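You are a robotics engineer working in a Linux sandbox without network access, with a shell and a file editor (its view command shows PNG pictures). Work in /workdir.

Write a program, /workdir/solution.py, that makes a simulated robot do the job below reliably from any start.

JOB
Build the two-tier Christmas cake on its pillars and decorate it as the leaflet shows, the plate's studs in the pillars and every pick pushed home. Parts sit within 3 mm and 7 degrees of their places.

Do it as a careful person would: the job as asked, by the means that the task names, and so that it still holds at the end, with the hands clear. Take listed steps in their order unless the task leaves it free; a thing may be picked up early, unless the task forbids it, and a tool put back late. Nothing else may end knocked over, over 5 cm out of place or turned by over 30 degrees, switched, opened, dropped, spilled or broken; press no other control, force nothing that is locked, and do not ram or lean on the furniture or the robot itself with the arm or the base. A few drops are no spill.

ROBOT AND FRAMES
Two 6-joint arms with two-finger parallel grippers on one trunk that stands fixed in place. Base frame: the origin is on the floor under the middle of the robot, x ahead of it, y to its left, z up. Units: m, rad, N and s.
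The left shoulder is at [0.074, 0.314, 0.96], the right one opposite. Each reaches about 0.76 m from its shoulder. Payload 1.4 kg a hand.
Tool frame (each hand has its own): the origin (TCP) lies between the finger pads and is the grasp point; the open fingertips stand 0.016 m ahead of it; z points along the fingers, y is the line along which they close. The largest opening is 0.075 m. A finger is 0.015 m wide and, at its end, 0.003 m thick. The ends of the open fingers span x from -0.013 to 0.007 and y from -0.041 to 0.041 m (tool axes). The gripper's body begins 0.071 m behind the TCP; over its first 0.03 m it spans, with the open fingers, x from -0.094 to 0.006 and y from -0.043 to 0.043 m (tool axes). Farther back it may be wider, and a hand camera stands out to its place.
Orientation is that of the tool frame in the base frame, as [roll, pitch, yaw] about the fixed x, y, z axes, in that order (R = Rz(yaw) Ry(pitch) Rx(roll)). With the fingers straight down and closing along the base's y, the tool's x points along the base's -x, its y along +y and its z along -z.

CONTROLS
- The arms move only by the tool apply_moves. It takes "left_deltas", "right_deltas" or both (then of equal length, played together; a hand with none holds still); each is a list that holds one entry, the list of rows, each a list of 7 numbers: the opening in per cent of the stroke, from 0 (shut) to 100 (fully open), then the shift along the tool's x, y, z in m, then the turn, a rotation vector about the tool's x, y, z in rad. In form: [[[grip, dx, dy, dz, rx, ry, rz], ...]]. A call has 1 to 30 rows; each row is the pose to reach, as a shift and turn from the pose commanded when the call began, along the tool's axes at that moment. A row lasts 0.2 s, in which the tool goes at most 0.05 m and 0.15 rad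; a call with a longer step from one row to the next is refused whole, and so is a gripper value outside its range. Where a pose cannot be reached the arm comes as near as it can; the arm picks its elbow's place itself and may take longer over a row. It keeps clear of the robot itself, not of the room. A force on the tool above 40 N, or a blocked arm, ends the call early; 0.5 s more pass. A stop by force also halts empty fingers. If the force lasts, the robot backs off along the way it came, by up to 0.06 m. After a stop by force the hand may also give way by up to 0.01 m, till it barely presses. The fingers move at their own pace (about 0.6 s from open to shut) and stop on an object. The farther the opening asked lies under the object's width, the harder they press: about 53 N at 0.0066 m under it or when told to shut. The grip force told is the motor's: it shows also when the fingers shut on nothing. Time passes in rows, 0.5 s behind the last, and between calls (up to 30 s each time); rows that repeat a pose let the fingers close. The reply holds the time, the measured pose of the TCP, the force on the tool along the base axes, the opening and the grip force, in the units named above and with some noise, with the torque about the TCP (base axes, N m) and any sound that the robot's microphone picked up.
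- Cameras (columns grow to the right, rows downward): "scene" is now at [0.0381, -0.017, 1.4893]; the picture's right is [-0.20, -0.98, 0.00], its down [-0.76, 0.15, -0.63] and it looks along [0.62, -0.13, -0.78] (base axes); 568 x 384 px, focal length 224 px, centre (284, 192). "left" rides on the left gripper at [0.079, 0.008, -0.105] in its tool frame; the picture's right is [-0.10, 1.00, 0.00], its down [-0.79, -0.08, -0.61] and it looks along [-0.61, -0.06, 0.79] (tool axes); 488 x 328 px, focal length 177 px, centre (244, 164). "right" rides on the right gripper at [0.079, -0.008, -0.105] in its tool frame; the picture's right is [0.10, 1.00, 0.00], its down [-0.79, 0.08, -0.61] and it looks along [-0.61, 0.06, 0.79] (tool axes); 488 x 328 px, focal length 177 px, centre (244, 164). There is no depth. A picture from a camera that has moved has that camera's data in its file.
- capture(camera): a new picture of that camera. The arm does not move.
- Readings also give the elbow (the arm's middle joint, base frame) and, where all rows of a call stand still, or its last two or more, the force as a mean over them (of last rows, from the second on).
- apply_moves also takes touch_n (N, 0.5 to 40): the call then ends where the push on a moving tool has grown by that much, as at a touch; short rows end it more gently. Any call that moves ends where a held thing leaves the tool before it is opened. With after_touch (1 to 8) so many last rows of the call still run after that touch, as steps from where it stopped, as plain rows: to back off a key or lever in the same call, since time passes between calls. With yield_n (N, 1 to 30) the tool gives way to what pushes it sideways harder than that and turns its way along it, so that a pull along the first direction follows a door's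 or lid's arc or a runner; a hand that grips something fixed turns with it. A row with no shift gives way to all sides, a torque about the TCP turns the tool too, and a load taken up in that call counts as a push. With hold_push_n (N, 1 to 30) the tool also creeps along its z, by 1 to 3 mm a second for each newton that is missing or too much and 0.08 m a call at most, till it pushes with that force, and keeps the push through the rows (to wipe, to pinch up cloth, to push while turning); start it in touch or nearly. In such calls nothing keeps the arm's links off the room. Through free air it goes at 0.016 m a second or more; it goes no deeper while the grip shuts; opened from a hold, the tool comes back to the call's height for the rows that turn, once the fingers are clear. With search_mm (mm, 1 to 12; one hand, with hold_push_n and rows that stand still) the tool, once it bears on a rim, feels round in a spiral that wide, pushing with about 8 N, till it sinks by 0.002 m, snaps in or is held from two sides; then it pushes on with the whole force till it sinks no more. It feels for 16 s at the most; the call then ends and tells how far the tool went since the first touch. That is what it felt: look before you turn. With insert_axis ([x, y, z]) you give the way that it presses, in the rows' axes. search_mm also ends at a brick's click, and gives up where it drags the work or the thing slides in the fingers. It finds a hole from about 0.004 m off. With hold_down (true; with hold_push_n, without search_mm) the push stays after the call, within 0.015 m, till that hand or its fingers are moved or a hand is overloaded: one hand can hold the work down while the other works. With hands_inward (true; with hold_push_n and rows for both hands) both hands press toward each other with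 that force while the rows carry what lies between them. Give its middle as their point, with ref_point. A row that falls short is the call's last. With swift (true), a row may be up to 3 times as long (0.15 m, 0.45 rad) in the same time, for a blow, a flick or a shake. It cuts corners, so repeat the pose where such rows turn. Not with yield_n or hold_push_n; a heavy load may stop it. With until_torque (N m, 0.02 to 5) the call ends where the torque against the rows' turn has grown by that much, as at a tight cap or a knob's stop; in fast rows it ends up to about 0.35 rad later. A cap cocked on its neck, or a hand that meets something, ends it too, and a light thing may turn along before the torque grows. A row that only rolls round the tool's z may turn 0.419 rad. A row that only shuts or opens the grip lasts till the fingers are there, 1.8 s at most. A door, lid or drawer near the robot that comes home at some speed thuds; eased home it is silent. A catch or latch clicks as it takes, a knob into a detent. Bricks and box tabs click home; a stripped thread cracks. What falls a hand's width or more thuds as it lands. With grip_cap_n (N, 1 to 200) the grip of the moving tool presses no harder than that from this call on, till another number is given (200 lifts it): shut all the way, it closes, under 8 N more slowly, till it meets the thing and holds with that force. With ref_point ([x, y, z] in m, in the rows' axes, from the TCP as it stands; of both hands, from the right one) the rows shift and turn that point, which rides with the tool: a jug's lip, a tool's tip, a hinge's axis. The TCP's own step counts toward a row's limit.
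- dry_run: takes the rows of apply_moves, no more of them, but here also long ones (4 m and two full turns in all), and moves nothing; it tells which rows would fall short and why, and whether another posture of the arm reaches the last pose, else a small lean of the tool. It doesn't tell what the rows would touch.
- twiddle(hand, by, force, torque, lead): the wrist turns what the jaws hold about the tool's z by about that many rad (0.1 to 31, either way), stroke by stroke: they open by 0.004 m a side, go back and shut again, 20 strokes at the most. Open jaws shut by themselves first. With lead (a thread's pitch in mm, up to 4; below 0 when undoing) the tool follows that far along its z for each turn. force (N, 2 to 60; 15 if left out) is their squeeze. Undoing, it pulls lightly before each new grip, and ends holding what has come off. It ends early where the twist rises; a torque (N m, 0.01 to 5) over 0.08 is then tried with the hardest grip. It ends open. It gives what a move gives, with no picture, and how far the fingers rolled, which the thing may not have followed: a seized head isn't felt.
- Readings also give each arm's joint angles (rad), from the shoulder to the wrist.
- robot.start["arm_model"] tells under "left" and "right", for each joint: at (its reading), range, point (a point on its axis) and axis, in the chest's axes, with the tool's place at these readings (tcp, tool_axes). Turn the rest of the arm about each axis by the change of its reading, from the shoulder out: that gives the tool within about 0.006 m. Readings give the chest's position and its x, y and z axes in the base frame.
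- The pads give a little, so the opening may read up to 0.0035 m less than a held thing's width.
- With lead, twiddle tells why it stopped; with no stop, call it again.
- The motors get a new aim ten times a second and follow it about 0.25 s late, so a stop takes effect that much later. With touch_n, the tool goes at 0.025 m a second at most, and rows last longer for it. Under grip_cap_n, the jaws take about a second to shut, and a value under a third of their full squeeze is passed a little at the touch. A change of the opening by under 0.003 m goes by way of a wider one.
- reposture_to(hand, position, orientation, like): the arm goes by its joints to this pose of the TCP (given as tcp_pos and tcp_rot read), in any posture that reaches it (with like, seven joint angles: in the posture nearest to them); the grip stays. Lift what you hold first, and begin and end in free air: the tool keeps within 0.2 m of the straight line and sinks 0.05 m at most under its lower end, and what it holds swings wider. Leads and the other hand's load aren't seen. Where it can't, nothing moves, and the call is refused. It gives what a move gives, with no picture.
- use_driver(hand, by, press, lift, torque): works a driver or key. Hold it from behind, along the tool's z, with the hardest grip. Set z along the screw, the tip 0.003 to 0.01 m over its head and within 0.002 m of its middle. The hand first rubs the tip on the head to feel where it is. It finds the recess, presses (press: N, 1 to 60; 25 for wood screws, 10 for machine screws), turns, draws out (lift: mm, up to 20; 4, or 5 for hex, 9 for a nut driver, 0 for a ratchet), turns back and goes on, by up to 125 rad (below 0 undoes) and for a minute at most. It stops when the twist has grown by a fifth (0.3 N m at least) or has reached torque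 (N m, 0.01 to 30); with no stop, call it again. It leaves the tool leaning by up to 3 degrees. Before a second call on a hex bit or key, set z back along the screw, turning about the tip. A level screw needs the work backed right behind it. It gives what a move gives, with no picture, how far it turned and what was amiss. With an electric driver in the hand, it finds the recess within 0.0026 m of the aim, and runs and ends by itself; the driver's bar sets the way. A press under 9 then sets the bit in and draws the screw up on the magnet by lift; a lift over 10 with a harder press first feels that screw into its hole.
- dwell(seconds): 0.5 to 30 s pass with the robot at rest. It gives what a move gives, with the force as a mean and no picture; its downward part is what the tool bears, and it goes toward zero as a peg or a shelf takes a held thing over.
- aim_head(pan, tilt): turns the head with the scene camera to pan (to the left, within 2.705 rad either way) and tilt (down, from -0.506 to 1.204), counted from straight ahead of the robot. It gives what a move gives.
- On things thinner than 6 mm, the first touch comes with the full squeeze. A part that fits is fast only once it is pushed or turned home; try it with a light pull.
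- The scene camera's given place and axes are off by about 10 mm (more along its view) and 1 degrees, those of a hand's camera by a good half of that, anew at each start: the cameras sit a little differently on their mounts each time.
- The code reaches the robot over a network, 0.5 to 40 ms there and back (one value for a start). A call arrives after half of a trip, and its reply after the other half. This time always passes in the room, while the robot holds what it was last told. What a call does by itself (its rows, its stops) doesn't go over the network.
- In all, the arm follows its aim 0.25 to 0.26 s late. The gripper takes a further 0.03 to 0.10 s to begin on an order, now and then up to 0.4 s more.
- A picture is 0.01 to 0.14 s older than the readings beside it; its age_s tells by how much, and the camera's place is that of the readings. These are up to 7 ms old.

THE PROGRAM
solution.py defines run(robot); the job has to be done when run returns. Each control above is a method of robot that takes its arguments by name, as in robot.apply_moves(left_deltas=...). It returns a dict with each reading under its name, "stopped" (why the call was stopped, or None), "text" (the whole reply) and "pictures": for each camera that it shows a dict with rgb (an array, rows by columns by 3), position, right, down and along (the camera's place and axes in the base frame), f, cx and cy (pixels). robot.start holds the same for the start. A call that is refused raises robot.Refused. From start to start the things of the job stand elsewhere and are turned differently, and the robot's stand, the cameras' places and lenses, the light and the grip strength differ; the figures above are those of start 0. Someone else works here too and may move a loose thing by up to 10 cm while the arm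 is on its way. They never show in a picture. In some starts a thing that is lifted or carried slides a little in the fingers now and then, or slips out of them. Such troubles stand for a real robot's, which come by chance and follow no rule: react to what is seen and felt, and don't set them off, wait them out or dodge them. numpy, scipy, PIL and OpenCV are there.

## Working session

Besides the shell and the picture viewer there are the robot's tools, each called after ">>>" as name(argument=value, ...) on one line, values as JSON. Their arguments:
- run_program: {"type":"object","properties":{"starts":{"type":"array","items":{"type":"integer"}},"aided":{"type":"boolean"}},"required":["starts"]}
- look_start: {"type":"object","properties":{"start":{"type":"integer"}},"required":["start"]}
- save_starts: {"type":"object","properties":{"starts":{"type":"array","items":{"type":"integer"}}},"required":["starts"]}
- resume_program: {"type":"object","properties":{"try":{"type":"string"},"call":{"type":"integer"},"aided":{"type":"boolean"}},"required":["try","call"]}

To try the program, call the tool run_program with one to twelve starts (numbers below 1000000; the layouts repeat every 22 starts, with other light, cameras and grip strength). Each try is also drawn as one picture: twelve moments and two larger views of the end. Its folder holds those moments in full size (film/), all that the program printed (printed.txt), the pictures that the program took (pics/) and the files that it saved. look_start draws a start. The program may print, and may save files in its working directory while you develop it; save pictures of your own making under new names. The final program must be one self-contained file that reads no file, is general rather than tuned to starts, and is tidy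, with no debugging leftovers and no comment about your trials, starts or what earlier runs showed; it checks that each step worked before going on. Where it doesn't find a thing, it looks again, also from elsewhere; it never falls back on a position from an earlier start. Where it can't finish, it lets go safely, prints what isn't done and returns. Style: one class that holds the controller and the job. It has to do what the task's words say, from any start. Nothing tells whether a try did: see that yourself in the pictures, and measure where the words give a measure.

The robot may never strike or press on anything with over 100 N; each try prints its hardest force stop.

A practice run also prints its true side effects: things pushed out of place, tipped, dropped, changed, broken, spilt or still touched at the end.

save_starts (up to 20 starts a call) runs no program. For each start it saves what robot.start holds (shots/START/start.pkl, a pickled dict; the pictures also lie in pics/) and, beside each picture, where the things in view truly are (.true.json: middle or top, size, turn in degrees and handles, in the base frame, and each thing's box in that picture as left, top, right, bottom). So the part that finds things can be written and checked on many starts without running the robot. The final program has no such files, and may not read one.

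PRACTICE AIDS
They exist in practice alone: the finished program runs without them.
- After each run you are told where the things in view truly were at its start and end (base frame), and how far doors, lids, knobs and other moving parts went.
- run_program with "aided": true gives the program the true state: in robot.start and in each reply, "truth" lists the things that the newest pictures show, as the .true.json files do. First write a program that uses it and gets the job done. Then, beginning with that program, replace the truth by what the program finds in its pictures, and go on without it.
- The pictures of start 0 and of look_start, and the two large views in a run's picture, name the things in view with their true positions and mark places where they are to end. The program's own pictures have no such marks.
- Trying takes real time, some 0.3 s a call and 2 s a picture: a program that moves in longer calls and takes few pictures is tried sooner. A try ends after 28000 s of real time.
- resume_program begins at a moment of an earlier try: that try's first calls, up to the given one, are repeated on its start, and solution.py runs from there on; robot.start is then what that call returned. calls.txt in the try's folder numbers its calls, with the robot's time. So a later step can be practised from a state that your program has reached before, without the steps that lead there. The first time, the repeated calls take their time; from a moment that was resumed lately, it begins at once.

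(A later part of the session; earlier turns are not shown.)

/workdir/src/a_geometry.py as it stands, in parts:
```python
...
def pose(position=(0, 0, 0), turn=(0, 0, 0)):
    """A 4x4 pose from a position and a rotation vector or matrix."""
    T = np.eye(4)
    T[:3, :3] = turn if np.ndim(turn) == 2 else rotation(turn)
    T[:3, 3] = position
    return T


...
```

>>> run_program(starts=[0,1,3,4,5,6,8,12,13,14,17,21], aided=true)

```text
start 0: the program ran to its end; ended at 422 s after 317 calls; force stops 0; side effects: tc holly0 on the floor; picture: runs/032_start0/film.png
truly, at the start (base frame, m): large fruit cake middle [0.57, 0.027, 0.783], turned -101.0 degrees; cake pillar middle [0.521, 0.359, 0.817], turned -79.0 degrees; holly pick middle [0.377, 0.327, 0.773], turned -79.0 degrees; cake pillar middle [0.532, 0.3, 0.817], turned -79.0 degrees; holly pick middle [0.387, 0.27, 0.773], turned -39.0 degrees; cake pillar middle [0.543, 0.241, 0.817], turned -79.0 degrees; holly pick middle [0.396, 0.212, 0.773], turned 1.0 degrees; sugar fir tree middle [0.446, 0.315, 0.792], turned -79.0 degrees; separator plate middle [0.474, -0.34, 0.763], turned -71.0 degrees; small fruit cake middle [0.585, -0.183, 0.77], turned -85.0 degrees; snowflake topper middle [0.459, 0.246, 0.789], turned -79.0 degrees; pillar block middle [0.463, 0.288, 0.758], turned -79.0 degrees
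truly, at the end (base frame, m): large fruit cake middle [0.57, 0.027, 0.783], turned -101.0 degrees; cake pillar middle [0.521, 0.359, 0.817], turned -79.0 degrees; cake pillar middle [0.532, 0.3, 0.817], turned -79.0 degrees; holly pick middle [0.617, 0.082, 0.824], turned -39.0 degrees; cake pillar middle [0.543, 0.241, 0.817], turned -79.0 degrees; holly pick middle [0.592, -0.035, 0.824], turned -1.0 degrees; sugar fir tree middle [0.569, 0.027, 0.843], turned -107.0 degrees; separator plate middle [0.474, -0.34, 0.763], turned -71.0 degrees; small fruit cake middle [0.585, -0.183, 0.77], turned -85.0 degrees; snowflake topper middle [0.459, 0.246, 0.789], turned -79.0 degrees; pillar block middle [0.463, 0.288, 0.758], turned -79.0 degrees
Setback: the left hand cannot reach that far.
Setback: the robot was stopped: stopped in row 27 (left hand): the held thing left the tool; the commanded pose is now the measured one.
Setback: the holly 1 is not seen where it should be.
Setback: the holly 1 is not seen where it should be.

start 1: the program ran to its end; ended at 574 s after 427 calls; force stops 0; side effects: tc holly0 is still touched; picture: runs/032_start1/film.png
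truly, at the start (base frame, m): large fruit cake middle [0.556, -0.041, 0.783], turned -65.0 degrees; cake pillar middle [0.571, 0.332, 0.817], turned -77.0 degrees; holly pick middle [0.429, 0.293, 0.773], turned -77.0 degrees; cake pillar middle [0.585, 0.273, 0.817], turned -77.0 degrees; holly pick middle [0.442, 0.236, 0.773], turned -37.0 degrees; cake pillar middle [0.598, 0.215, 0.817], turned -77.0 degrees; holly pick middle [0.454, 0.178, 0.773], turned 3.0 degrees; sugar fir tree middle [0.498, 0.284, 0.792], turned -77.0 degrees; separator plate middle [0.472, -0.405, 0.763], turned -70.0 degrees; small fruit cake middle [0.633, -0.276, 0.77], turned -95.0 degrees; snowflake topper middle [0.514, 0.216, 0.789], turned -77.0 degrees; pillar block middle [0.517, 0.257, 0.758], turned -77.0 degrees
truly, at the end (base frame, m): large fruit cake middle [0.558, -0.043, 0.782], turned -64.0 degrees; holly pick middle [0.498, -0.077, 0.821], turned -139.0 degrees; cake pillar middle [0.585, 0.273, 0.817], turned -77.0 degrees; holly pick middle [0.566, 0.025, 0.821], turned -55.0 degrees; cake pillar middle [0.599, 0.215, 0.817], turned -77.0 degrees; holly pick middle [0.613, -0.075, 0.821], turned -3.0 degrees; sugar fir tree middle [0.558, -0.043, 0.84], turned -103.0 degrees; separator plate middle [0.472, -0.405, 0.763], turned -70.0 degrees; small fruit cake middle [0.633, -0.276, 0.77], turned -95.0 degrees; snowflake topper middle [0.514, 0.216, 0.789], turned -77.0 degrees; pillar block middle [0.517, 0.257, 0.758], turned -77.0 degrees; two-tier fruitcake leaflet middle [0.892, -0.012, 0.873], turned -106.0 degrees
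Setback: the robot was stopped: stopped in row 5 (right hand): the held thing left the tool; the commanded pose is now the measured one.
Setback: the holly 1 is not seen where it should be.
Setback: the holly 1 is not seen where it should be.
Setback: the holly 1 is not seen where it should be.
Setback: the cake is not seen where it should be.

start 3: the program ran to its end; ended at 202 s after 106 calls; force stops 0; side effects: none; picture: runs/032_start3/film.png
truly, at the start (base frame, m): large fruit cake middle [0.551, -0.042, 0.783], turned -107.0 degrees; cake pillar middle [0.598, 0.283, 0.817], turned -109.0 degrees; holly pick middle [0.458, 0.327, 0.773], turned -109.0 degrees; cake pillar middle [0.578, 0.226, 0.817], turned -109.0 degrees; holly pick middle [0.438, 0.272, 0.773], turned -69.0 degrees; cake pillar middle [0.559, 0.17, 0.817], turned -109.0 degrees; holly pick middle [0.417, 0.217, 0.773], turned -29.0 degrees; sugar fir tree middle [0.511, 0.282, 0.792], turned -109.0 degrees; separator plate middle [0.488, -0.303, 0.763], turned -106.0 degrees; small fruit cake middle [0.671, -0.292, 0.77], turned -128.0 degrees; snowflake topper middle [0.488, 0.215, 0.789], turned -109.0 degrees; pillar block middle [0.512, 0.249, 0.758], turned -109.0 degrees
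truly, at the end (base frame, m): large fruit cake middle [0.551, -0.042, 0.783], turned -107.0 degrees; cake pillar middle [0.598, 0.283, 0.817], turned -109.0 degrees; holly pick middle [0.458, 0.327, 0.773], turned -109.0 degrees; cake pillar middle [0.578, 0.226, 0.817], turned -109.0 degrees; holly pick middle [0.438, 0.272, 0.773], turned -69.0 degrees; cake pillar middle [0.559, 0.17, 0.817], turned -109.0 degrees; holly pick middle [0.417, 0.217, 0.773], turned -29.0 degrees; sugar fir tree middle [0.552, -0.042, 0.843], turned -146.0 degrees; separator plate middle [0.488, -0.303, 0.763], turned -106.0 degrees; small fruit cake middle [0.671, -0.292, 0.77], turned -128.0 degrees; snowflake topper middle [0.488, 0.215, 0.789], turned -109.0 degrees; pillar block middle [0.512, 0.249, 0.758], turned -109.0 degrees
Setback: the holly 3 is not seen where it should be.
Setback: the holly 3 is not seen where it should be.
Setback: the holly 3 is not seen where it should be.
Setback: the holly 3 is not seen where it should be.

start 4: the program ran to its end; ended at 416 s after 320 calls; force stops 0; side effects: tc holly2 is still touched; picture: runs/032_start4/film.png
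truly, at the start (base frame, m): large fruit cake middle [0.539, -0.044, 0.783], turned -70.0 degrees; cake pillar middle [0.604, 0.307, 0.817], turned -87.0 degrees; holly pick middle [0.458, 0.295, 0.773], turned -87.0 degrees; cake pillar middle [0.607, 0.247, 0.817], turned -87.0 degrees; holly pick middle [0.46, 0.237, 0.773], turned -47.0 degrees; cake pillar middle [0.61, 0.187, 0.817], turned -87.0 degrees; holly pick middle [0.461, 0.178, 0.773], turned -7.0 degrees; sugar fir tree middle [0.524, 0.273, 0.792], turned -87.0 degrees; separator plate middle [0.541, -0.447, 0.763], turned -102.0 degrees; small fruit cake middle [0.679, -0.271, 0.77], turned -102.0 degrees; snowflake topper middle [0.527, 0.203, 0.789], turned -87.0 degrees; pillar block middle [0.537, 0.243, 0.758], turned -87.0 degrees
truly, at the end (base frame, m): large fruit cake middle [0.54, -0.045, 0.781], turned -70.0 degrees; cake pillar middle [0.604, 0.307, 0.817], turned -87.0 degrees; holly pick middle [0.594, -0.091, 0.819], turned -120.0 degrees; cake pillar middle [0.607, 0.247, 0.817], turned -87.0 degrees; holly pick middle [0.554, 0.024, 0.819], turned -61.0 degrees; cake pillar middle [0.61, 0.187, 0.817], turned -87.0 degrees; holly pick middle [0.302, 0.499, 1.018], turned 87.0 degrees; sugar fir tree middle [0.539, -0.045, 0.838], turned -124.0 degrees; separator plate middle [0.541, -0.447, 0.763], turned -102.0 degrees; small fruit cake middle [0.679, -0.271, 0.77], turned -102.0 degrees; snowflake topper middle [0.527, 0.203, 0.789], turned -87.0 degrees; pillar block middle [0.537, 0.243, 0.758], turned -87.0 degrees
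Setback: the fingers have shut to 26 mm on the holly 3.
Setback: the holly 3 is not seen where it should be.
Setback: no hand can take the holly to its place.
Setback: no hand can take the holly to its place.

start 5: the program ran to its end; ended at 1047 s after 771 calls; force stops 0; side effects: none; picture: runs/032_start5/film.png
truly, at the start (base frame, m): large fruit cake middle [0.564, -0.054, 0.783], turned -108.0 degrees; cake pillar middle [0.577, 0.324, 0.817], turned -85.0 degrees; holly pick middle [0.431, 0.306, 0.773], turned -85.0 degrees; cake pillar middle [0.582, 0.264, 0.817], turned -85.0 degrees; holly pick middle [0.435, 0.248, 0.773], turned -45.0 degrees; cake pillar middle [0.587, 0.204, 0.817], turned -85.0 degrees; holly pick middle [0.438, 0.189, 0.773], turned -5.0 degrees; sugar fir tree middle [0.498, 0.287, 0.792], turned -85.0 degrees; separator plate middle [0.463, -0.41, 0.763], turned -98.0 degrees; small fruit cake middle [0.627, -0.3, 0.77], turned -74.0 degrees; snowflake topper middle [0.504, 0.217, 0.789], turned -85.0 degrees; pillar block middle [0.512, 0.258, 0.758], turned -85.0 degrees
truly, at the end (base frame, m): large fruit cake middle [0.564, -0.054, 0.783], turned -108.0 degrees; cake pillar middle [0.526, -0.089, 0.825], turned -119.0 degrees; holly pick middle [0.617, -0.009, 0.824], turned -118.0 degrees; cake pillar middle [0.614, -0.07, 0.825], turned -118.0 degrees; holly pick middle [0.581, -0.12, 0.824], turned -68.0 degrees; cake pillar middle [0.553, -0.003, 0.825], turned -118.0 degrees; holly pick middle [0.498, -0.03, 0.824], turned -7.0 degrees; sugar fir tree middle [0.564, -0.054, 0.843], turned -115.0 degrees; separator plate middle [0.563, -0.054, 0.912], turned -108.0 degrees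; small fruit cake middle [0.473, -0.187, 0.769], turned -114.0 degrees; snowflake topper middle [0.504, 0.217, 0.789], turned -85.0 degrees; pillar block middle [0.512, 0.258, 0.758], turned -85.0 degrees
Setback: the fingers have shut to 27 mm on the holly 3.
Setback: the fingers have shut to 28 mm on the holly 3.
Setback: the small cake had to be set down again.
Setback: the small cake cannot be found.
Setback: the small cake cannot be found.
Setback: the small cake cannot be found.

start 6: the program ran to its end; ended at 1184 s after 889 calls; force stops 0; side effects: none; picture: runs/032_start6/film.png
truly, at the start (base frame, m): large fruit cake middle [0.617, -0.05, 0.783], turned -87.0 degrees; cake pillar middle [0.627, 0.241, 0.817], turned -99.0 degrees; holly pick middle [0.481, 0.259, 0.773], turned -99.0 degrees; cake pillar middle [0.617, 0.182, 0.817], turned -99.0 degrees; holly pick middle [0.471, 0.202, 0.773], turned -59.0 degrees; cake pillar middle [0.608, 0.123, 0.817], turned -99.0 degrees; holly pick middle [0.46, 0.144, 0.773], turned -19.0 degrees; sugar fir tree middle [0.541, 0.224, 0.792], turned -99.0 degrees; separator plate middle [0.483, -0.381, 0.763], turned -127.0 degrees; small fruit cake middle [0.66, -0.263, 0.77], turned -72.0 degrees; snowflake topper middle [0.53, 0.155, 0.789], turned -99.0 degrees
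truly, at the end (base frame, m): large fruit cake middle [0.617, -0.05, 0.783], turned -87.0 degrees; cake pillar middle [0.594, -0.097, 0.825], turned -121.0 degrees; cake pillar middle [0.589, -0.007, 0.825], turned -122.0 degrees; holly pick middle [0.551, -0.053, 0.824], turned -66.0 degrees; separator plate middle [0.617, -0.05, 0.912], turned -87.0 degrees; small fruit cake middle [0.617, -0.049, 0.932], turned -59.0 degrees; snowflake topper middle [0.618, -0.05, 0.975], turned -127.0 degrees
Setback: the fingers have shut to 26 mm on the holly 2.
Setback: the fingers have shut to 27 mm on the holly 2.
Setback: the fingers have shut to 27 mm on the holly 2.
Setback: the plate is not home.

start 8: the program ran to its end; ended at 526 s after 378 calls; force stops 0; side effects: none; picture: runs/032_start8/film.png
truly, at the start (base frame, m): large fruit cake middle [0.568, -0.075, 0.783], turned -85.0 degrees; cake pillar middle [0.634, 0.303, 0.817], turned -97.0 degrees; holly pick middle [0.488, 0.317, 0.773], turned -97.0 degrees; cake pillar middle [0.627, 0.243, 0.817], turned -97.0 degrees; holly pick middle [0.48, 0.259, 0.773], turned -57.0 degrees; cake pillar middle [0.619, 0.184, 0.817], turned -97.0 degrees; holly pick middle [0.471, 0.201, 0.773], turned -17.0 degrees; sugar fir tree middle [0.549, 0.284, 0.792], turned -97.0 degrees; separator plate middle [0.47, -0.36, 0.763], turned -107.0 degrees; small fruit cake middle [0.632, -0.303, 0.77], turned -74.0 degrees; snowflake topper middle [0.54, 0.214, 0.789], turned -97.0 degrees
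truly, at the end (base frame, m): large fruit cake middle [0.569, -0.076, 0.783], turned -85.0 degrees; cake pillar middle [0.635, 0.303, 0.817], turned -97.0 degrees; holly pick middle [0.602, -0.014, 0.824], turned -115.0 degrees; cake pillar middle [0.62, -0.071, 0.825], turned -123.0 degrees; holly pick middle [0.503, -0.08, 0.824], turned -75.0 degrees; cake pillar middle [0.619, 0.184, 0.817], turned -97.0 degrees; holly pick middle [0.611, -0.132, 0.824], turned -76.0 degrees; sugar fir tree middle [0.568, -0.075, 0.843], turned -129.0 degrees; separator plate middle [0.47, -0.36, 0.763], turned -107.0 degrees; small fruit cake middle [0.632, -0.303, 0.77], turned -74.0 degrees; snowflake topper middle [0.54, 0.214, 0.789], turned -97.0 degrees; two-tier fruitcake leaflet middle [0.895, -0.124, 0.873], turned -75.0 degrees; pillar block middle [0.557, 0.252, 0.758], turned -97.0 degrees
Setback: the pillar 2 is not home.
Setback: the pillar 2 is not seen where it should be.
Setback: the pillar 2 is not seen where it should be.
Setback: the pillar 2 is not seen where it should be.

start 12: the program ran to its end; ended at 931 s after 715 calls; force stops 0; side effects: none; picture: runs/032_start12/film.png
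truly, at the start (base frame, m): large fruit cake middle [0.618, -0.038, 0.783], turned -98.0 degrees; cake pillar middle [0.646, 0.291, 0.817], turned -106.0 degrees; holly pick middle [0.503, 0.328, 0.773], turned -106.0 degrees; cake pillar middle [0.629, 0.234, 0.817], turned -106.0 degrees; holly pick middle [0.487, 0.272, 0.773], turned -66.0 degrees; cake pillar middle [0.612, 0.176, 0.817], turned -106.0 degrees; holly pick middle [0.468, 0.216, 0.773], turned -26.0 degrees; sugar fir tree middle [0.559, 0.285, 0.792], turned -106.0 degrees; separator plate middle [0.519, -0.444, 0.763], turned -92.0 degrees; small fruit cake middle [0.603, -0.243, 0.77], turned -87.0 degrees; snowflake topper middle [0.539, 0.218, 0.789], turned -106.0 degrees
truly, at the end (base frame, m): large fruit cake middle [0.618, -0.038, 0.783], turned -98.0 degrees; cake pillar middle [0.598, 0.009, 0.825], turned -127.0 degrees; holly pick middle [0.663, 0.015, 0.824], turned -118.0 degrees; cake pillar middle [0.586, -0.08, 0.825], turned -134.0 degrees; holly pick middle [0.552, -0.031, 0.824], turned -118.0 degrees; cake pillar middle [0.67, -0.045, 0.825], turned -118.0 degrees; holly pick middle [0.647, -0.102, 0.824], turned -77.0 degrees; sugar fir tree middle [0.617, -0.039, 0.843], turned -147.0 degrees; separator plate middle [0.618, -0.038, 0.912], turned -98.0 degrees; small fruit cake middle [0.458, -0.355, 0.77], turned 24.0 degrees; snowflake topper middle [0.539, 0.218, 0.789], turned -106.0 degrees
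Setback: the small cake had to be set down again.
Setback: the small cake cannot be found.
Setback: the small cake cannot be found.
Setback: the small cake cannot be found.

start 13: the program ran to its end; ended at 660 s after 510 calls; force stops 0; side effects: tc pillar1 is still touched; picture: runs/032_start13/film.png
truly, at the start (base frame, m): large fruit cake middle [0.627, 0.015, 0.783], turned -112.0 degrees; holly pick middle [0.431, 0.344, 0.773], turned -90.0 degrees; cake pillar middle [0.578, 0.288, 0.817], turned -90.0 degrees; holly pick middle [0.431, 0.286, 0.773], turned -50.0 degrees; cake pillar middle [0.578, 0.228, 0.817], turned -90.0 degrees; holly pick middle [0.429, 0.227, 0.773], turned -10.0 degrees; sugar fir tree middle [0.496, 0.319, 0.792], turned -90.0 degrees; separator plate middle [0.476, -0.385, 0.763], turned -55.0 degrees; small fruit cake middle [0.661, -0.222, 0.77], turned -98.0 degrees; snowflake topper middle [0.496, 0.249, 0.789], turned -90.0 degrees; pillar block middle [0.508, 0.289, 0.758], turned -90.0 degrees
truly, at the end (base frame, m): large fruit cake middle [0.628, 0.014, 0.781], turned -112.0 degrees; cake pillar middle [0.579, 0.348, 0.817], turned -90.0 degrees; holly pick middle [0.64, -0.055, 0.82], turned -110.0 degrees; cake pillar middle [0.266, -0.499, 0.996], turned -179.0 degrees; holly pick middle [0.684, 0.059, 0.82], turned -37.0 degrees; cake pillar middle [0.578, 0.228, 0.817], turned -90.0 degrees; holly pick middle [0.564, 0.044, 0.82], turned 7.0 degrees; sugar fir tree middle [0.628, 0.014, 0.839], turned -121.0 degrees; separator plate middle [0.476, -0.385, 0.763], turned -55.0 degrees; small fruit cake middle [0.661, -0.222, 0.77], turned -98.0 degrees; snowflake topper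 middle [0.496, 0.249, 0.789], turned -90.0 degrees; pillar block middle [0.508, 0.289, 0.758], turned -90.0 degrees
Setback: the holly 3 is not seen where it should be.
Setback: the pillar 2 is not home.
Setback: no hand can take the pillar to its place.
Setback: no hand can take the pillar to its place.
Setback: no hand can take the pillar to its place.

start 14: the program ran to its end; ended at 484 s after 322 calls; force stops 0; side effects: tc holly1 is still touched; picture: runs/032_start14/film.png
truly, at the start (base frame, m): large fruit cake middle [0.541, -0.016, 0.783], turned -95.0 degrees; cake pillar middle [0.629, 0.292, 0.817], turned -116.0 degrees; holly pick middle [0.495, 0.352, 0.773], turned -116.0 degrees; cake pillar middle [0.603, 0.238, 0.817], turned -116.0 degrees; holly pick middle [0.469, 0.3, 0.773], turned -76.0 degrees; cake pillar middle [0.577, 0.185, 0.817], turned -116.0 degrees; holly pick middle [0.442, 0.248, 0.773], turned -36.0 degrees; sugar fir tree middle [0.543, 0.301, 0.792], turned -116.0 degrees; separator plate middle [0.526, -0.436, 0.763], turned -103.0 degrees; small fruit cake middle [0.476, -0.247, 0.77], turned -121.0 degrees; snowflake topper middle [0.512, 0.238, 0.789], turned -116.0 degrees; pillar block middle [0.54, 0.269, 0.758], turned -116.0 degrees
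truly, at the end (base frame, m): large fruit cake middle [0.541, -0.016, 0.782], turned -95.0 degrees; cake pillar middle [0.63, 0.292, 0.817], turned -116.0 degrees; holly pick middle [0.495, 0.352, 0.773], turned -116.0 degrees; cake pillar middle [0.603, 0.238, 0.817], turned -116.0 degrees; holly pick middle [0.573, 0.045, 0.862], turned -114.0 degrees; cake pillar middle [0.577, 0.184, 0.817], turned -116.0 degrees; holly pick middle [0.573, -0.077, 0.822], turned -76.0 degrees; sugar fir tree middle [0.541, -0.016, 0.841], turned -159.0 degrees; separator plate middle [0.526, -0.436, 0.763], turned -103.0 degrees; small fruit cake middle [0.476, -0.247, 0.77], turned -121.0 degrees; snowflake topper middle [0.512, 0.238, 0.789], turned -116.0 degrees; two-tier fruitcake leaflet middle [0.813, -0.007, 0.873], turned -94.0 degrees; pillar block middle [0.54, 0.269, 0.758], turned -116.0 degrees
Setback: the fingers have shut to 26 mm on the holly 3.
Setback: the fingers have shut to 26 mm on the holly 3.
Setback: the fingers have shut to 26 mm on the holly 2.
Setback: the holly 2 is not seen where it should be.
Setback: the holly 2 is not seen where it should be.
Setback: the holly 2 is not seen where it should be.

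start 17: the program ran to its end; ended at 976 s after 710 calls; force stops 0; side effects: none; picture: runs/032_start17/film.png
truly, at the start (base frame, m): large fruit cake middle [0.596, -0.071, 0.783], turned -83.0 degrees; cake pillar middle [0.622, 0.253, 0.817], turned -92.0 degrees; holly pick middle [0.474, 0.254, 0.773], turned -92.0 degrees; cake pillar middle [0.619, 0.193, 0.817], turned -92.0 degrees; holly pick middle [0.471, 0.196, 0.773], turned -52.0 degrees; cake pillar middle [0.617, 0.133, 0.817], turned -92.0 degrees; holly pick middle [0.467, 0.137, 0.773], turned -12.0 degrees; sugar fir tree middle [0.538, 0.226, 0.792], turned -92.0 degrees; separator plate middle [0.542, -0.444, 0.763], turned -88.0 degrees; small fruit cake middle [0.647, -0.292, 0.77], turned -81.0 degrees; snowflake topper middle [0.536, 0.156, 0.789], turned -92.0 degrees
truly, at the end (base frame, m): large fruit cake middle [0.596, -0.071, 0.783], turned -83.0 degrees; cake pillar middle [0.576, -0.119, 0.825], turned -128.0 degrees; holly pick middle [0.626, -0.008, 0.824], turned -113.0 degrees; cake pillar middle [0.564, -0.029, 0.825], turned -114.0 degrees; holly pick middle [0.641, -0.125, 0.824], turned -73.0 degrees; cake pillar middle [0.647, -0.064, 0.825], turned -108.0 degrees; holly pick middle [0.527, -0.076, 0.824], turned -2.0 degrees; sugar fir tree middle [0.596, -0.071, 0.843], turned -123.0 degrees; separator plate middle [0.597, -0.071, 0.912], turned -83.0 degrees; small fruit cake middle [0.45, -0.237, 0.77], turned -106.0 degrees; snowflake topper middle [0.536, 0.156, 0.789], turned -92.0 degrees
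Setback: the fingers have shut to 27 mm on the holly 3.
Setback: the small cake had to be set down again.
Setback: the small cake cannot be found.
Setback: the small cake cannot be found.
Setback: the small cake cannot be found.

start 21: the program ran to its end; ended at 934 s after 669 calls; force stops 0; side effects: tc upper on the floor; picture: runs/032_start21/film.png
truly, at the start (base frame, m): large fruit cake middle [0.601, -0.055, 0.783], turned -80.0 degrees; cake pillar middle [0.609, 0.261, 0.817], turned -112.0 degrees; holly pick middle [0.471, 0.312, 0.773], turned -112.0 degrees; cake pillar middle [0.586, 0.205, 0.817], turned -112.0 degrees; holly pick middle [0.449, 0.258, 0.773], turned -72.0 degrees; cake pillar middle [0.564, 0.15, 0.817], turned -112.0 degrees; holly pick middle [0.425, 0.204, 0.773], turned -32.0 degrees; sugar fir tree middle [0.522, 0.264, 0.792], turned -112.0 degrees; separator plate middle [0.531, -0.418, 0.763], turned -88.0 degrees; small fruit cake middle [0.687, -0.287, 0.77], turned -73.0 degrees; snowflake topper middle [0.495, 0.199, 0.789], turned -112.0 degrees; pillar block middle [0.522, 0.232, 0.758], turned -112.0 degrees
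truly, at the end (base frame, m): large fruit cake middle [0.601, -0.055, 0.783], turned -81.0 degrees; cake pillar middle [0.568, -0.015, 0.825], turned -136.0 degrees; holly pick middle [0.535, -0.068, 0.824], turned -130.0 degrees; cake pillar middle [0.583, -0.104, 0.825], turned -140.0 degrees; holly pick middle [0.628, 0.008, 0.824], turned -120.0 degrees; separator plate middle [0.602, -0.054, 0.912], turned -81.0 degrees; small fruit cake middle [-0.801, -0.978, 0.049], turned -143.0 degrees; snowflake topper middle [0.495, 0.199, 0.789], turned -112.0 degrees
Setback: the small cake had to be set down again.
Setback: the small cake cannot be found.
Setback: the small cake cannot be found.
Setback: the small cake cannot be found.
```

```bash
cd /workdir && cat > dev/lg.sh <<'E'
#!/bin/bash
# lg.sh run from-call to-call
awk -v a=$2 -v b=$3 '{c=($1 ~ /^#/)?$2:$1; sub("c","",c); if (c+0>=a && c+0<=b) print}' /workdir/runs/$1/log.txt | grep -v checkpoint | sed -e 's/; the commanded pose.*//' -e 's/array(//g' | cut -c1-${4:-200}
E
chmod +x dev/lg.sh; for s in 0 1 3 4 8 13 14; do echo "=== $s"; grep -E "== (TROUBLE|LOST|SOUND|STOPPED|[a-z]+( [123])? (left|right))" runs/032_start$s/log.txt | sed -e 's/; the commanded pose.*//' -e 's/the robot was stopped.*/stopped/' | cut -c1-150; done
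```

```text
=== 0
#3 c8 == tree left tilt 30 cost 0.96 32.7
#23 c75 == holly 3 right tilt 35 cost 1.33 115.0
#52 c174 == holly 2 left tilt 35 cost 1.15 224.1
#72 c238 == holly 1 left tilt 15 cost 0.75 303.5
#89 c298 == TROUBLE the left hand cannot reach that far 377.3
c301 == STOPPED stopped in row 27 (left hand): the held thing left the tool
c301 == SOUND ['heard: thud, thud']
#89 c301 == TROUBLE stopped
#89 c302 == LOST holly 1 true [0.617, 0.082, 0.824] tilt 0 yaw -39.0 | est 0.4319 0.4359 0.9958 lean 10.7 yaw -71
#92 c311 == TROUBLE the holly 1 is not seen where it should be 412.4
#95 c317 == TROUBLE the holly 1 is not seen where it should be 422.1
=== 1
#3 c8 == tree left tilt 40 cost 1.09 32.7
#21 c68 == holly 3 right tilt 40 cost 1.32 110.4
c94 == STOPPED stopped in row 5 (right hand): the held thing left the tool
#27 c94 == TROUBLE stopped
#27 c100 == holly 3 right tilt 40 cost 1.31 166.4
#54 c184 == holly 2 left tilt 30 cost 1.05 260.9
#72 c239 == holly 1 left tilt 30 cost 1.08 332.4
#92 c301 == TROUBLE the holly 1 is not seen where it should be 402.6
#92 c309 == holly 1 left tilt 27 cost 0.40 428.7
#97 c316 == TROUBLE the holly 1 is not seen where it should be 444.0
#97 c322 == holly 1 left tilt 27 cost 0.41 464.2
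#102 c329 == TROUBLE the holly 1 is not seen where it should be 479.0
#102 c335 == holly 1 left tilt 27 cost 0.40 499.1
#131 c427 == TROUBLE the cake is not seen where it should be 573.4
=== 3
#3 c9 == tree left tilt 40 cost 1.08 32.8
#23 c73 == holly 3 right tilt 40 cost 1.26 112.9
#25 c79 == TROUBLE the holly 3 is not seen where it should be 133.8
#25 c83 == holly 3 right tilt 40 cost 1.26 143.1
#28 c88 == TROUBLE the holly 3 is not seen where it should be 156.5
#28 c92 == holly 3 right tilt 40 cost 1.26 165.9
#31 c97 == TROUBLE the holly 3 is not seen where it should be 179.0
#31 c101 == holly 3 right tilt 40 cost 1.26 188.4
#34 c106 == TROUBLE the holly 3 is not seen where it should be 201.6
=== 4
#3 c9 == tree left tilt 35 cost 1.03 34.0
#25 c79 == holly 1 left tilt 50 cost 1.43 116.4
#45 c143 == holly 2 left tilt 25 cost 1.01 201.9
#65 c207 == holly 3 left tilt 25 cost 1.04 273.6
#69 c224 == TROUBLE the fingers have shut to 26 mm on the holly 3 296.3
#69 c230 == holly 3 left tilt 25 cost 1.04 312.5
#92 c309 == TROUBLE the holly 3 is not seen where it should be 387.6
#92 c317 == TROUBLE no hand can take the holly to its place 413.1
#93 c320 == TROUBLE no hand can take the holly to its place 416.4
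=== 8
#3 c9 == tree left tilt 45 cost 1.14 33.5
#24 c75 == holly 3 right tilt 50 cost 1.52 114.1
#42 c135 == holly 1 left tilt 40 cost 1.33 196.8
#61 c194 == holly 2 left tilt 30 cost 1.20 273.6
#81 c259 == pillar 2 left tilt 65 cost 1.14 349.1
#105 c348 == TROUBLE the pillar 2 is not home 449.0
#105 c354 == pillar 2 right tilt 50 cost 0.88 469.6
#110 c362 == TROUBLE the pillar 2 is not seen where it should be 485.6
#110 c367 == pillar 2 right tilt 50 cost 0.88 499.4
#113 c371 == TROUBLE the pillar 2 is not seen where it should be 508.4
#113 c374 == pillar 2 right tilt 50 cost 0.88 516.3
#116 c378 == TROUBLE the pillar 2 is not seen where it should be 525.3
=== 13
#3 c9 == tree left tilt 45 cost 1.13 34.2
#21 c68 == holly 1 left tilt 55 cost 1.54 114.3
#41 c132 == holly 2 left tilt 50 cost 1.57 202.7
#61 c194 == holly 3 left tilt 30 cost 1.25 286.0
#99 c306 == TROUBLE the holly 3 is not seen where it should be 395.6
#99 c314 == holly 3 left tilt 29 cost 0.02 422.1
#122 c383 == pillar 2 left tilt 65 cost 1.44 484.3
#146 c473 == TROUBLE the pillar 2 is not home 587.4
#146 c478 == pillar 2 right tilt 65 cost 1.20 605.5
#154 c499 == TROUBLE no hand can take the pillar to its place 636.1
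#154 c507 == TROUBLE no hand can take the pillar to its place 656.1
#155 c510 == TROUBLE no hand can take the pillar to its place 659.6
=== 14
#3 c9 == tree left tilt 30 cost 0.96 37.1
#23 c72 == holly 3 left tilt 45 cost 1.34 114.8
#27 c90 == TROUBLE the fingers have shut to 26 mm on the holly 3 151.5
#27 c96 == holly 3 left tilt 45 cost 1.34 165.2
#32 c112 == TROUBLE the fingers have shut to 26 mm on the holly 3 191.4
#32 c118 == holly 3 left tilt 40 cost 1.33 205.1
#51 c172 == holly 2 left tilt 30 cost 1.10 272.9
#55 c190 == TROUBLE the fingers have shut to 26 mm on the holly 2 306.0
#55 c195 == holly 2 left tilt 30 cost 1.10 316.0
#89 c294 == TROUBLE the holly 2 is not seen where it should be 407.6
#89 c302 == holly 2 left tilt 55 cost 0.00 433.4
#94 c309 == TROUBLE the holly 2 is not seen where it should be 448.8
#94 c315 == holly 2 left tilt 55 cost 0.00 468.7
#99 c322 == TROUBLE the holly 2 is not seen where it should be 483.7
```

```bash
cd /workdir; ls; ls src dev; wc -l src/*.py; cat src/a_geometry.py src/b_models.py
```

```text
dev
pics
runs
shots
solution.py
src
start0
dev:
G.json
blob.py
build.py
bundle.py
cakefit.py
errm.py
errm2.py
fingerfit.py
geo.py
harness.py
icp.py
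kin.py
lg.sh
lib.py
models.py
mont.py
names.py
off.py
partfit.py
poses.pkl
replay.py
show.py
vis.py

src:
a_geometry.py
b_models.py
c_pictures.py
d_filter.py
e_motion.py
f_survey.py
g_job.py
h_small.py
i_order.py
  186 src/a_geometry.py
  119 src/b_models.py
  220 src/c_pictures.py
  272 src/d_filter.py
  204 src/e_motion.py
   53 src/f_survey.py
  180 src/g_job.py
  179 src/h_small.py
   80 src/i_order.py
 1493 total
"""Builds and decorates the two-tier Christmas cake.

One Kalman filter holds the pose of every thing together with the errors of the joints and of the
camera mounts. It is fed by fitting the outlines of simple solid models to the pictures, so parts are
steered by where they are seen to be rather than by the arms' readings.
"""
from functools import lru_cache
from itertools import product
from types import SimpleNamespace as Record

import cv2
import numpy as np
from scipy.ndimage import gaussian_filter1d
from scipy.spatial import ConvexHull
from scipy.spatial.transform import Rotation

MM = 0.001
DEG = np.pi / 180
UP = np.array([0.0, 0.0, 1.0])
HANDS = ("left", "right")
OTHER = {"left": "right", "right": "left"}
SIDE = {"left": 1, "right": -1}
JOINTS = [0, 1, 3, 4, 5, 6]


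# ---------------------------------------------------------------- poses

def rotation(vector):
    return cv2.Rodrigues(np.array(vector, float))[0]


def rotation_vector(matrix):
    return Rotation.from_matrix(matrix[:3, :3]).as_rotvec()


def pose(position=(0, 0, 0), turn=(0, 0, 0)):
    """A 4x4 pose from a position and a rotation vector or matrix."""
    T = np.eye(4)
    T[:3, :3] = turn if np.ndim(turn) == 2 else rotation(turn)
    T[:3, 3] = position
    return T


def upright(position, yaw=0.0):
    return pose(position, yaw * UP)


def from_twist(twist):
    return pose(twist[:3], twist[3:6])


def to_twist(T):
    return np.r_[T[:3, 3], rotation_vector(T)]


def inverse(T):
    return pose(-T[:3, :3].T @ T[:3, 3], T[:3, :3].T)


def place(T, points):
    return np.asarray(points) @ T[:3, :3].T + T[:3, 3]


def shifted(T, shift):
    return pose(T[:3, 3] + shift, T[:3, :3])


def backed(T, distance):
    """A hand's pose drawn back along its fingers and upward."""
    return shifted(T, 0.6 * distance * (UP - T[:3, 2]))


def adjoint(T):
    """Carries a twist from the frame T to the frame that T is given in."""
    R = T[:3, :3]
    return np.block([[R, np.cross(T[:3, 3], R.T).T], [np.zeros((3, 3)), R]])


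def yaw_of(T):
    return np.arctan2(T[1, 0], T[0, 0])


def lean_of(T):
    return np.arccos(np.clip(T[2, 2], -1, 1))


def wrap(angle, period=2 * np.pi):
    return (angle + period / 2) % period - period / 2


def polar(radius, angle, z=0.0):
    return np.array([radius * np.cos(angle), radius * np.sin(angle), z])


def ramp(x, zero, one):
    return np.clip((x - zero) / (one - zero), 0, 1)


def eased(count):
    """Shares of a way for a move of count rows that starts and ends softly."""
    shares = np.arange(1, count + 1) / count
    return shares ** 2 * (3 - 2 * shares)


def between(start, goal, step=0.015, count=None):
    """Poses along the straight way from start to goal, about a step apart unless their count is given."""
    shift, turn = goal[:3, 3] - start[:3, 3], rotation_vector(inverse(start) @ goal)
    count = count or 8 + int(max(length(shift), 0.3 * length(turn)) / step)
    return [shifted(start, share * shift) @ pose(turn=share * turn) for share in eased(count)]


def length(vectors):
    return np.linalg.norm(vectors, axis=-1)


def hand_axes(yaw, tilt, roll=0.0):
    """Fingers pointing along yaw, raised by tilt from straight down and rolled about themselves."""
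    return rotation(yaw * UP) @ rotation([0, -tilt, 0]) @ np.diag([-1.0, 1, -1]) @ rotation(roll * UP)


# ---------------------------------------------------------------- solids (sizes in mm)

def solid(colour, points, traced=True):
    """A convex solid; the outline of a traced one is looked for in the pictures."""
    points = np.asarray(points, float) * MM
    middle = (points.max(0) + points.min(0)) / 2
    hull = ConvexHull(points)
    return Record(colour=colour, points=points, planes=np.unique(np.round(hull.equations, 6), axis=0), traced=traced,
                  middle=middle, radius=length(points - middle).max(), faces=points[hull.simplices], area=hull.area)


def moved(body, T):
    return Record(**{**vars(body), "points": place(T, body.points), "middle": place(T, body.middle),
                     "planes": body.planes @ inverse(T)})


def skin(solids):
    """Points scattered over the surface of solids, some millimetres apart."""
    random, points = np.random.default_rng(0), []
    for body in solids:
        areas = length(np.cross(body.faces[:, 1] - body.faces[:, 0], body.faces[:, 2] - body.faces[:, 0]))
        count = int(min(body.area / (4 * MM) ** 2, 300))
        faces = body.faces[random.choice(len(areas), count, p=areas / areas.sum())]
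        points += [body.points, np.einsum("nk,nki->ni", random.dirichlet([0.6] * 3, count), faces)]
    return np.vstack(points)


def distance_to(solids, points, most):
    """About the least distance from points to solids, up to most; negative inside."""
    for body in solids:
        near = points[length(points - body.middle) < body.radius + most]
        if len(near):
            most = min(most, (near @ body.planes[:, :3].T + body.planes[:, 3]).max(1).min())
    return most


def lathe(profile, at=(0, 0, 0)):
    radius, z = np.array(profile, float).T
    count = 48 if radius.max() > 30 else 16
    angles = np.arange(count) * 2 * np.pi / count
    radius = radius * (1 + np.pi ** 2 / (3 * count ** 2))
    rings = [np.outer(radius, np.cos(angles)), np.outer(radius, np.sin(angles)), np.outer(z, np.ones(count))]
    return np.stack(rings, -1).reshape(-1, 3) + at


def ball(radius, at):
    angles = np.linspace(0.15, np.pi - 0.15, 9)
    return lathe(1.01 * radius * np.c_[np.sin(angles), np.cos(angles)], at)


def box(xs, ys, zs):
    return np.array([(x, y, z) for x in xs for y in ys for z in zs], float)


def spot(radius, at):
    return lathe([(radius, 0.0), (radius, 0.05)], at)


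def turned(points, vector):
    return np.asarray(points, float) @ rotation(vector).T


def drum(radius, bottom, top, rounding):
    angles = np.linspace(0, np.pi / 2, 4)
    shoulder = np.c_[radius - rounding * (1 - np.cos(angles)), top - rounding * (1 - np.sin(angles))]
    return lathe([(radius, bottom), *shoulder])


def finger(side, opening):
    stations = ((16.1, -3.9, 0, 2.6), (-10.1, -27.8, 0.6, 7.3), (-50, -66, 3.3, 23.7))
    rings = [np.array([(6.9, inner, z), (6.9, outer, z), (back, inner, z), (back, inner + 1.5, z)])
             for z, back, inner, outer in stations]
    return [solid("dark", (np.vstack(pair) + [0, opening / 2, 0]) * [1, side, 1]) for pair in zip(rings, rings[1:])]


@lru_cache(maxsize=None)
def hand_solids(opening):
    """The fingers, their carriage, the wrist and the camera on its stalk."""
    width = max(opening / 2 + 26, 44)
    behind = [box((-92, 8), (-width, width), (-62, -48)), box((-92, 4), (-44, 44), (-90, -62)),
              lathe([(30, -90), (30, -240)], (-44, 0, 0)), box((83, 102), (-18, 18), (-132, -108)),
              box((-20, 85), (-12, 12), (-122, -114))]
    return finger(1, opening) + finger(-1, opening) + [solid("dark", points, False) for points in behind]


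@lru_cache(maxsize=None)
def hand_skin(opening):
    return skin(hand_solids(opening))


def furniture(edge):
    """The table from its near edge on, and the robot's own stand."""
    return [solid("side", box((edge / MM, 1000), (-800, 800), (-30, -0.2)), False),
            solid("side", box((-200, 190), (-500, 500), (0, 190)), False)]


def spread(millimetres, degrees):
    """Standard deviations of a twist."""
    return np.r_[np.ones(3) * millimetres * MM, np.ones(3) * degrees * DEG]


THIRDS = np.arange(3) * 120 * DEG
TABLE_Z = 0.74
CAKE_TOP, SMALL_TOP, PILLAR_TOP, PLATE_TOP, PEG_TOP, BLOCK_TOP = 87.4, 60.2, 69.8, 4.0, 37.5, 36.0
STUD, PIN, SPIKE = 10.5, 20.0, 75.0
PILLAR_HOLES = [polar(52.3, angle + 90 * DEG, CAKE_TOP) for angle in THIRDS]
HOLLY_HOLES = [polar(69.4, angle + 30 * DEG, CAKE_TOP) for angle in THIRDS]
CENTRE_HOLE = np.array([0, 0, CAKE_TOP])
LEAF = [(x, y, z) for x, half in ((0, 0), (3.2, 3), (10.8, 6.8), (18.1, 0)) for y in (-half, half) for z in (0, 3.1)]
FLAKE_ARM = [[(x, y, z) for half, z in piece for x in (-half, half) for y in (-3.65, 3.65)]
             for piece in (((3.4, 0), (2.65, 16.2), (0.6, 21.3)), ((0, 6.4), (6.7, 15.1), (0, 16.7)))]
PICK_PIN = solid("pin", lathe([(0.6, -PIN), (2, 4 - PIN), (2, 0)]))


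def small_cake(squash=1.0):
    """The upper tier; it grows narrower along y while it is squeezed."""
    beads = [(49.7 + 2.9 * np.cos(angle), 3.8 + 2.9 * np.sin(angle)) for angle in np.linspace(-90, 90, 7) * DEG]
    pieces = (("icing", drum(50, 24, SMALL_TOP, 5.5)), ("red", lathe([(50.2, 8.4), (50.2, 24)])), ("green", lathe(beads)),
              ("hole", spot(2.9, SMALL_TOP * UP)), ("white", lathe([(50, 0), (50, 8.4)])))
    return [solid(colour, points * [1, squash, 1], colour != "white") for colour, points in pieces]


# Parts have their origin where they bear on what carries them, with z up.
MODELS = {
    "cake": [solid("icing", drum(90, 36.3, CAKE_TOP, 5.3)), solid("red", lathe([(90.1, 18), (90.1, 36.3)])),
             solid("red", lathe([(94, 0), (94, 20)]), False), solid("board", lathe([(114.8, 11.3), (114.8, 11.8)])),
             *(solid("hole", spot(6.2, hole)) for hole in PILLAR_HOLES),
             *(solid("hole", spot(2.9, hole)) for hole in (CENTRE_HOLE, *HOLLY_HOLES))],
    "small cake": small_cake(),
    "plate": [solid("white", lathe([(67.4, 0.2), (68, 0.8), (68, 3.3), (67.4, PLATE_TOP)])),
              solid("icing", lathe([(5.9, PLATE_TOP), (5.9, PEG_TOP - 3.4), (4.2, PEG_TOP)])),
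              *(solid("pin", lathe([(3.5, -STUD), (5, 2 - STUD), (5, 0)], hole * [1, 1, 0])) for hole in PILLAR_HOLES),
              *(solid("dot", spot(2.8, polar(60.8, angle + 90 * DEG, PLATE_TOP))) for angle in THIRDS)],
    "block": [solid("wood", box((-90, 90), (-105, 105), (BLOCK_TOP - 0.1, BLOCK_TOP))),
              solid("side", box((-89.8, 89.8), (-104.8, 104.8), (0, BLOCK_TOP - 1)))],
    "pillar": [solid("white", lathe(profile)) for profile in (
        [(4, -SPIKE), (6.05, 4 - SPIKE), (6.05, 0)], [(10.6, 0), (10.6, 3.4), (8, 11.4)], [(8.3, 11.4), (7.4, 51.6)],
        [(7.4, 51.6), (11.05, 58.8), (11.05, PILLAR_TOP)])],
    "tree": [PICK_PIN, *(solid("green", lathe(profile)) for profile in (
        [(16, 0.4), (8.9, 18.8)], [(11.9, 18.8), (5, 35.3)], [(8.1, 35.3), (0.6, 52.2)]))],
    "holly": [PICK_PIN, *(solid("red", ball(5.4, polar(5, angle + 30 * DEG, 8.6))) for angle in THIRDS),
              *(solid("green", turned(LEAF, (angle - 30 * DEG) * UP)) for angle in THIRDS)],
    "snowflake": [PICK_PIN, solid("gold", lathe([(5.6, 0), (5.6, 3.3)])),
                  *(solid("gold", turned(piece, (0, k * 60 * DEG, 0)) + 26.1 * UP) for piece in FLAKE_ARM for k in range(6))],
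}
# The holes of the block: x, y, the height of the part's seat and the part's yaw in degrees.
BLOCK_HOLES = {"tree": (-30, -11.6, 36, 0), "snowflake": (40, -11.8, 36, 0),
               "holly 1": (-55, -79.7, 36, 0), "holly 2": (5, -79.7, 36, 40), "holly 3": (65, -79.7, 36, 80),
               "pillar 1": (-60, 70.1, 80, 0), "pillar 2": (0, 70.1, 80, 0), "pillar 3": (60, 70.1, 80, 0)}

JOINT_ERROR = np.array([0.015, 0.015, 0.02, 0.03, 0.02, 0.05])
JOINT_PLAY = np.array([0.003, 0.0025, 0.003, 0.0035, 0.0035, 0.005])
JOINT_FRICTION = np.array([0.0003, 0.0025, 0.001, 0.010, 0.0045, 0.0035])  # lead that just sets a joint going
JOINT_STIFFNESS = np.array([200, 200, 200, 13, 13, 11])
MOST_BIAS = np.array([0.02, 0.04, 0.04, 0.08, 0.04, 0.04])
MODEL_ERROR = spread(0.2, 0.15)
YIELDING = spread((0.3, 0.3, 2), 0.1)  # a cake gives way by about a millimetre for each newton

# holds lists the ways to grip a part: the bearing of the fingers in degrees and the point that goes to the point pad
# of the hand. A grip is good if it reads width. The part may go in at any period of degrees; draw frees it.
KINDS = {
    "tree": Record(holds=[(turn, 22 * UP) for turn in range(0, 360, 10)], pad=(0, 0, 0), opening=46, width=(20, 33),
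                   force=15, pin=PIN, draw=PIN, period=10),
    "holly": Record(holds=[(turn + back, polar(2.5, turn * DEG, 8.6)) for turn in (90, 210, 330) for back in (0, 180)],
                    pad=(3, 0, 12.2), opening=44, width=(16, 21), force=15, pin=PIN, draw=PIN, period=10),
    "pillar": Record(holds=[(turn, 56 * UP) for turn in range(0, 360, 10)], pad=(0, 0, 0), opening=42, width=(13, 24),
                     force=25, pin=SPIKE, draw=31, period=10),
    "snowflake": Record(holds=[(turn, 26 * UP) for turn in (90, 270)], pad=(0, 0, 0), opening=58, width=(28, 44),
                        force=15, pin=PIN, draw=PIN, period=10),
    "plate": Record(holds=[(turn, 27 * UP) for turn in range(0, 360, 10)], pad=(0, 0, 0), opening=36, width=(8, 14),
                    force=30, pin=STUD, draw=STUD, period=120),
}
# The small cake between both hands: the push and the weight in N, the TCPs' distance and its width's share that is left.
SQUEEZE, WEIGHT, SPAN, SQUASH = 6.0, 5.0, 0.098, 0.83
ATTEMPTS = 4
STANDING = {"cake": 0, "block": 0, "small cake": 0, "plate": STUD}  # heights of their origins over the table


def kind_of(name):
    return name.rstrip(" 123")


@lru_cache(maxsize=None)
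def part_skin(kind):
    return skin(MODELS[kind])
```

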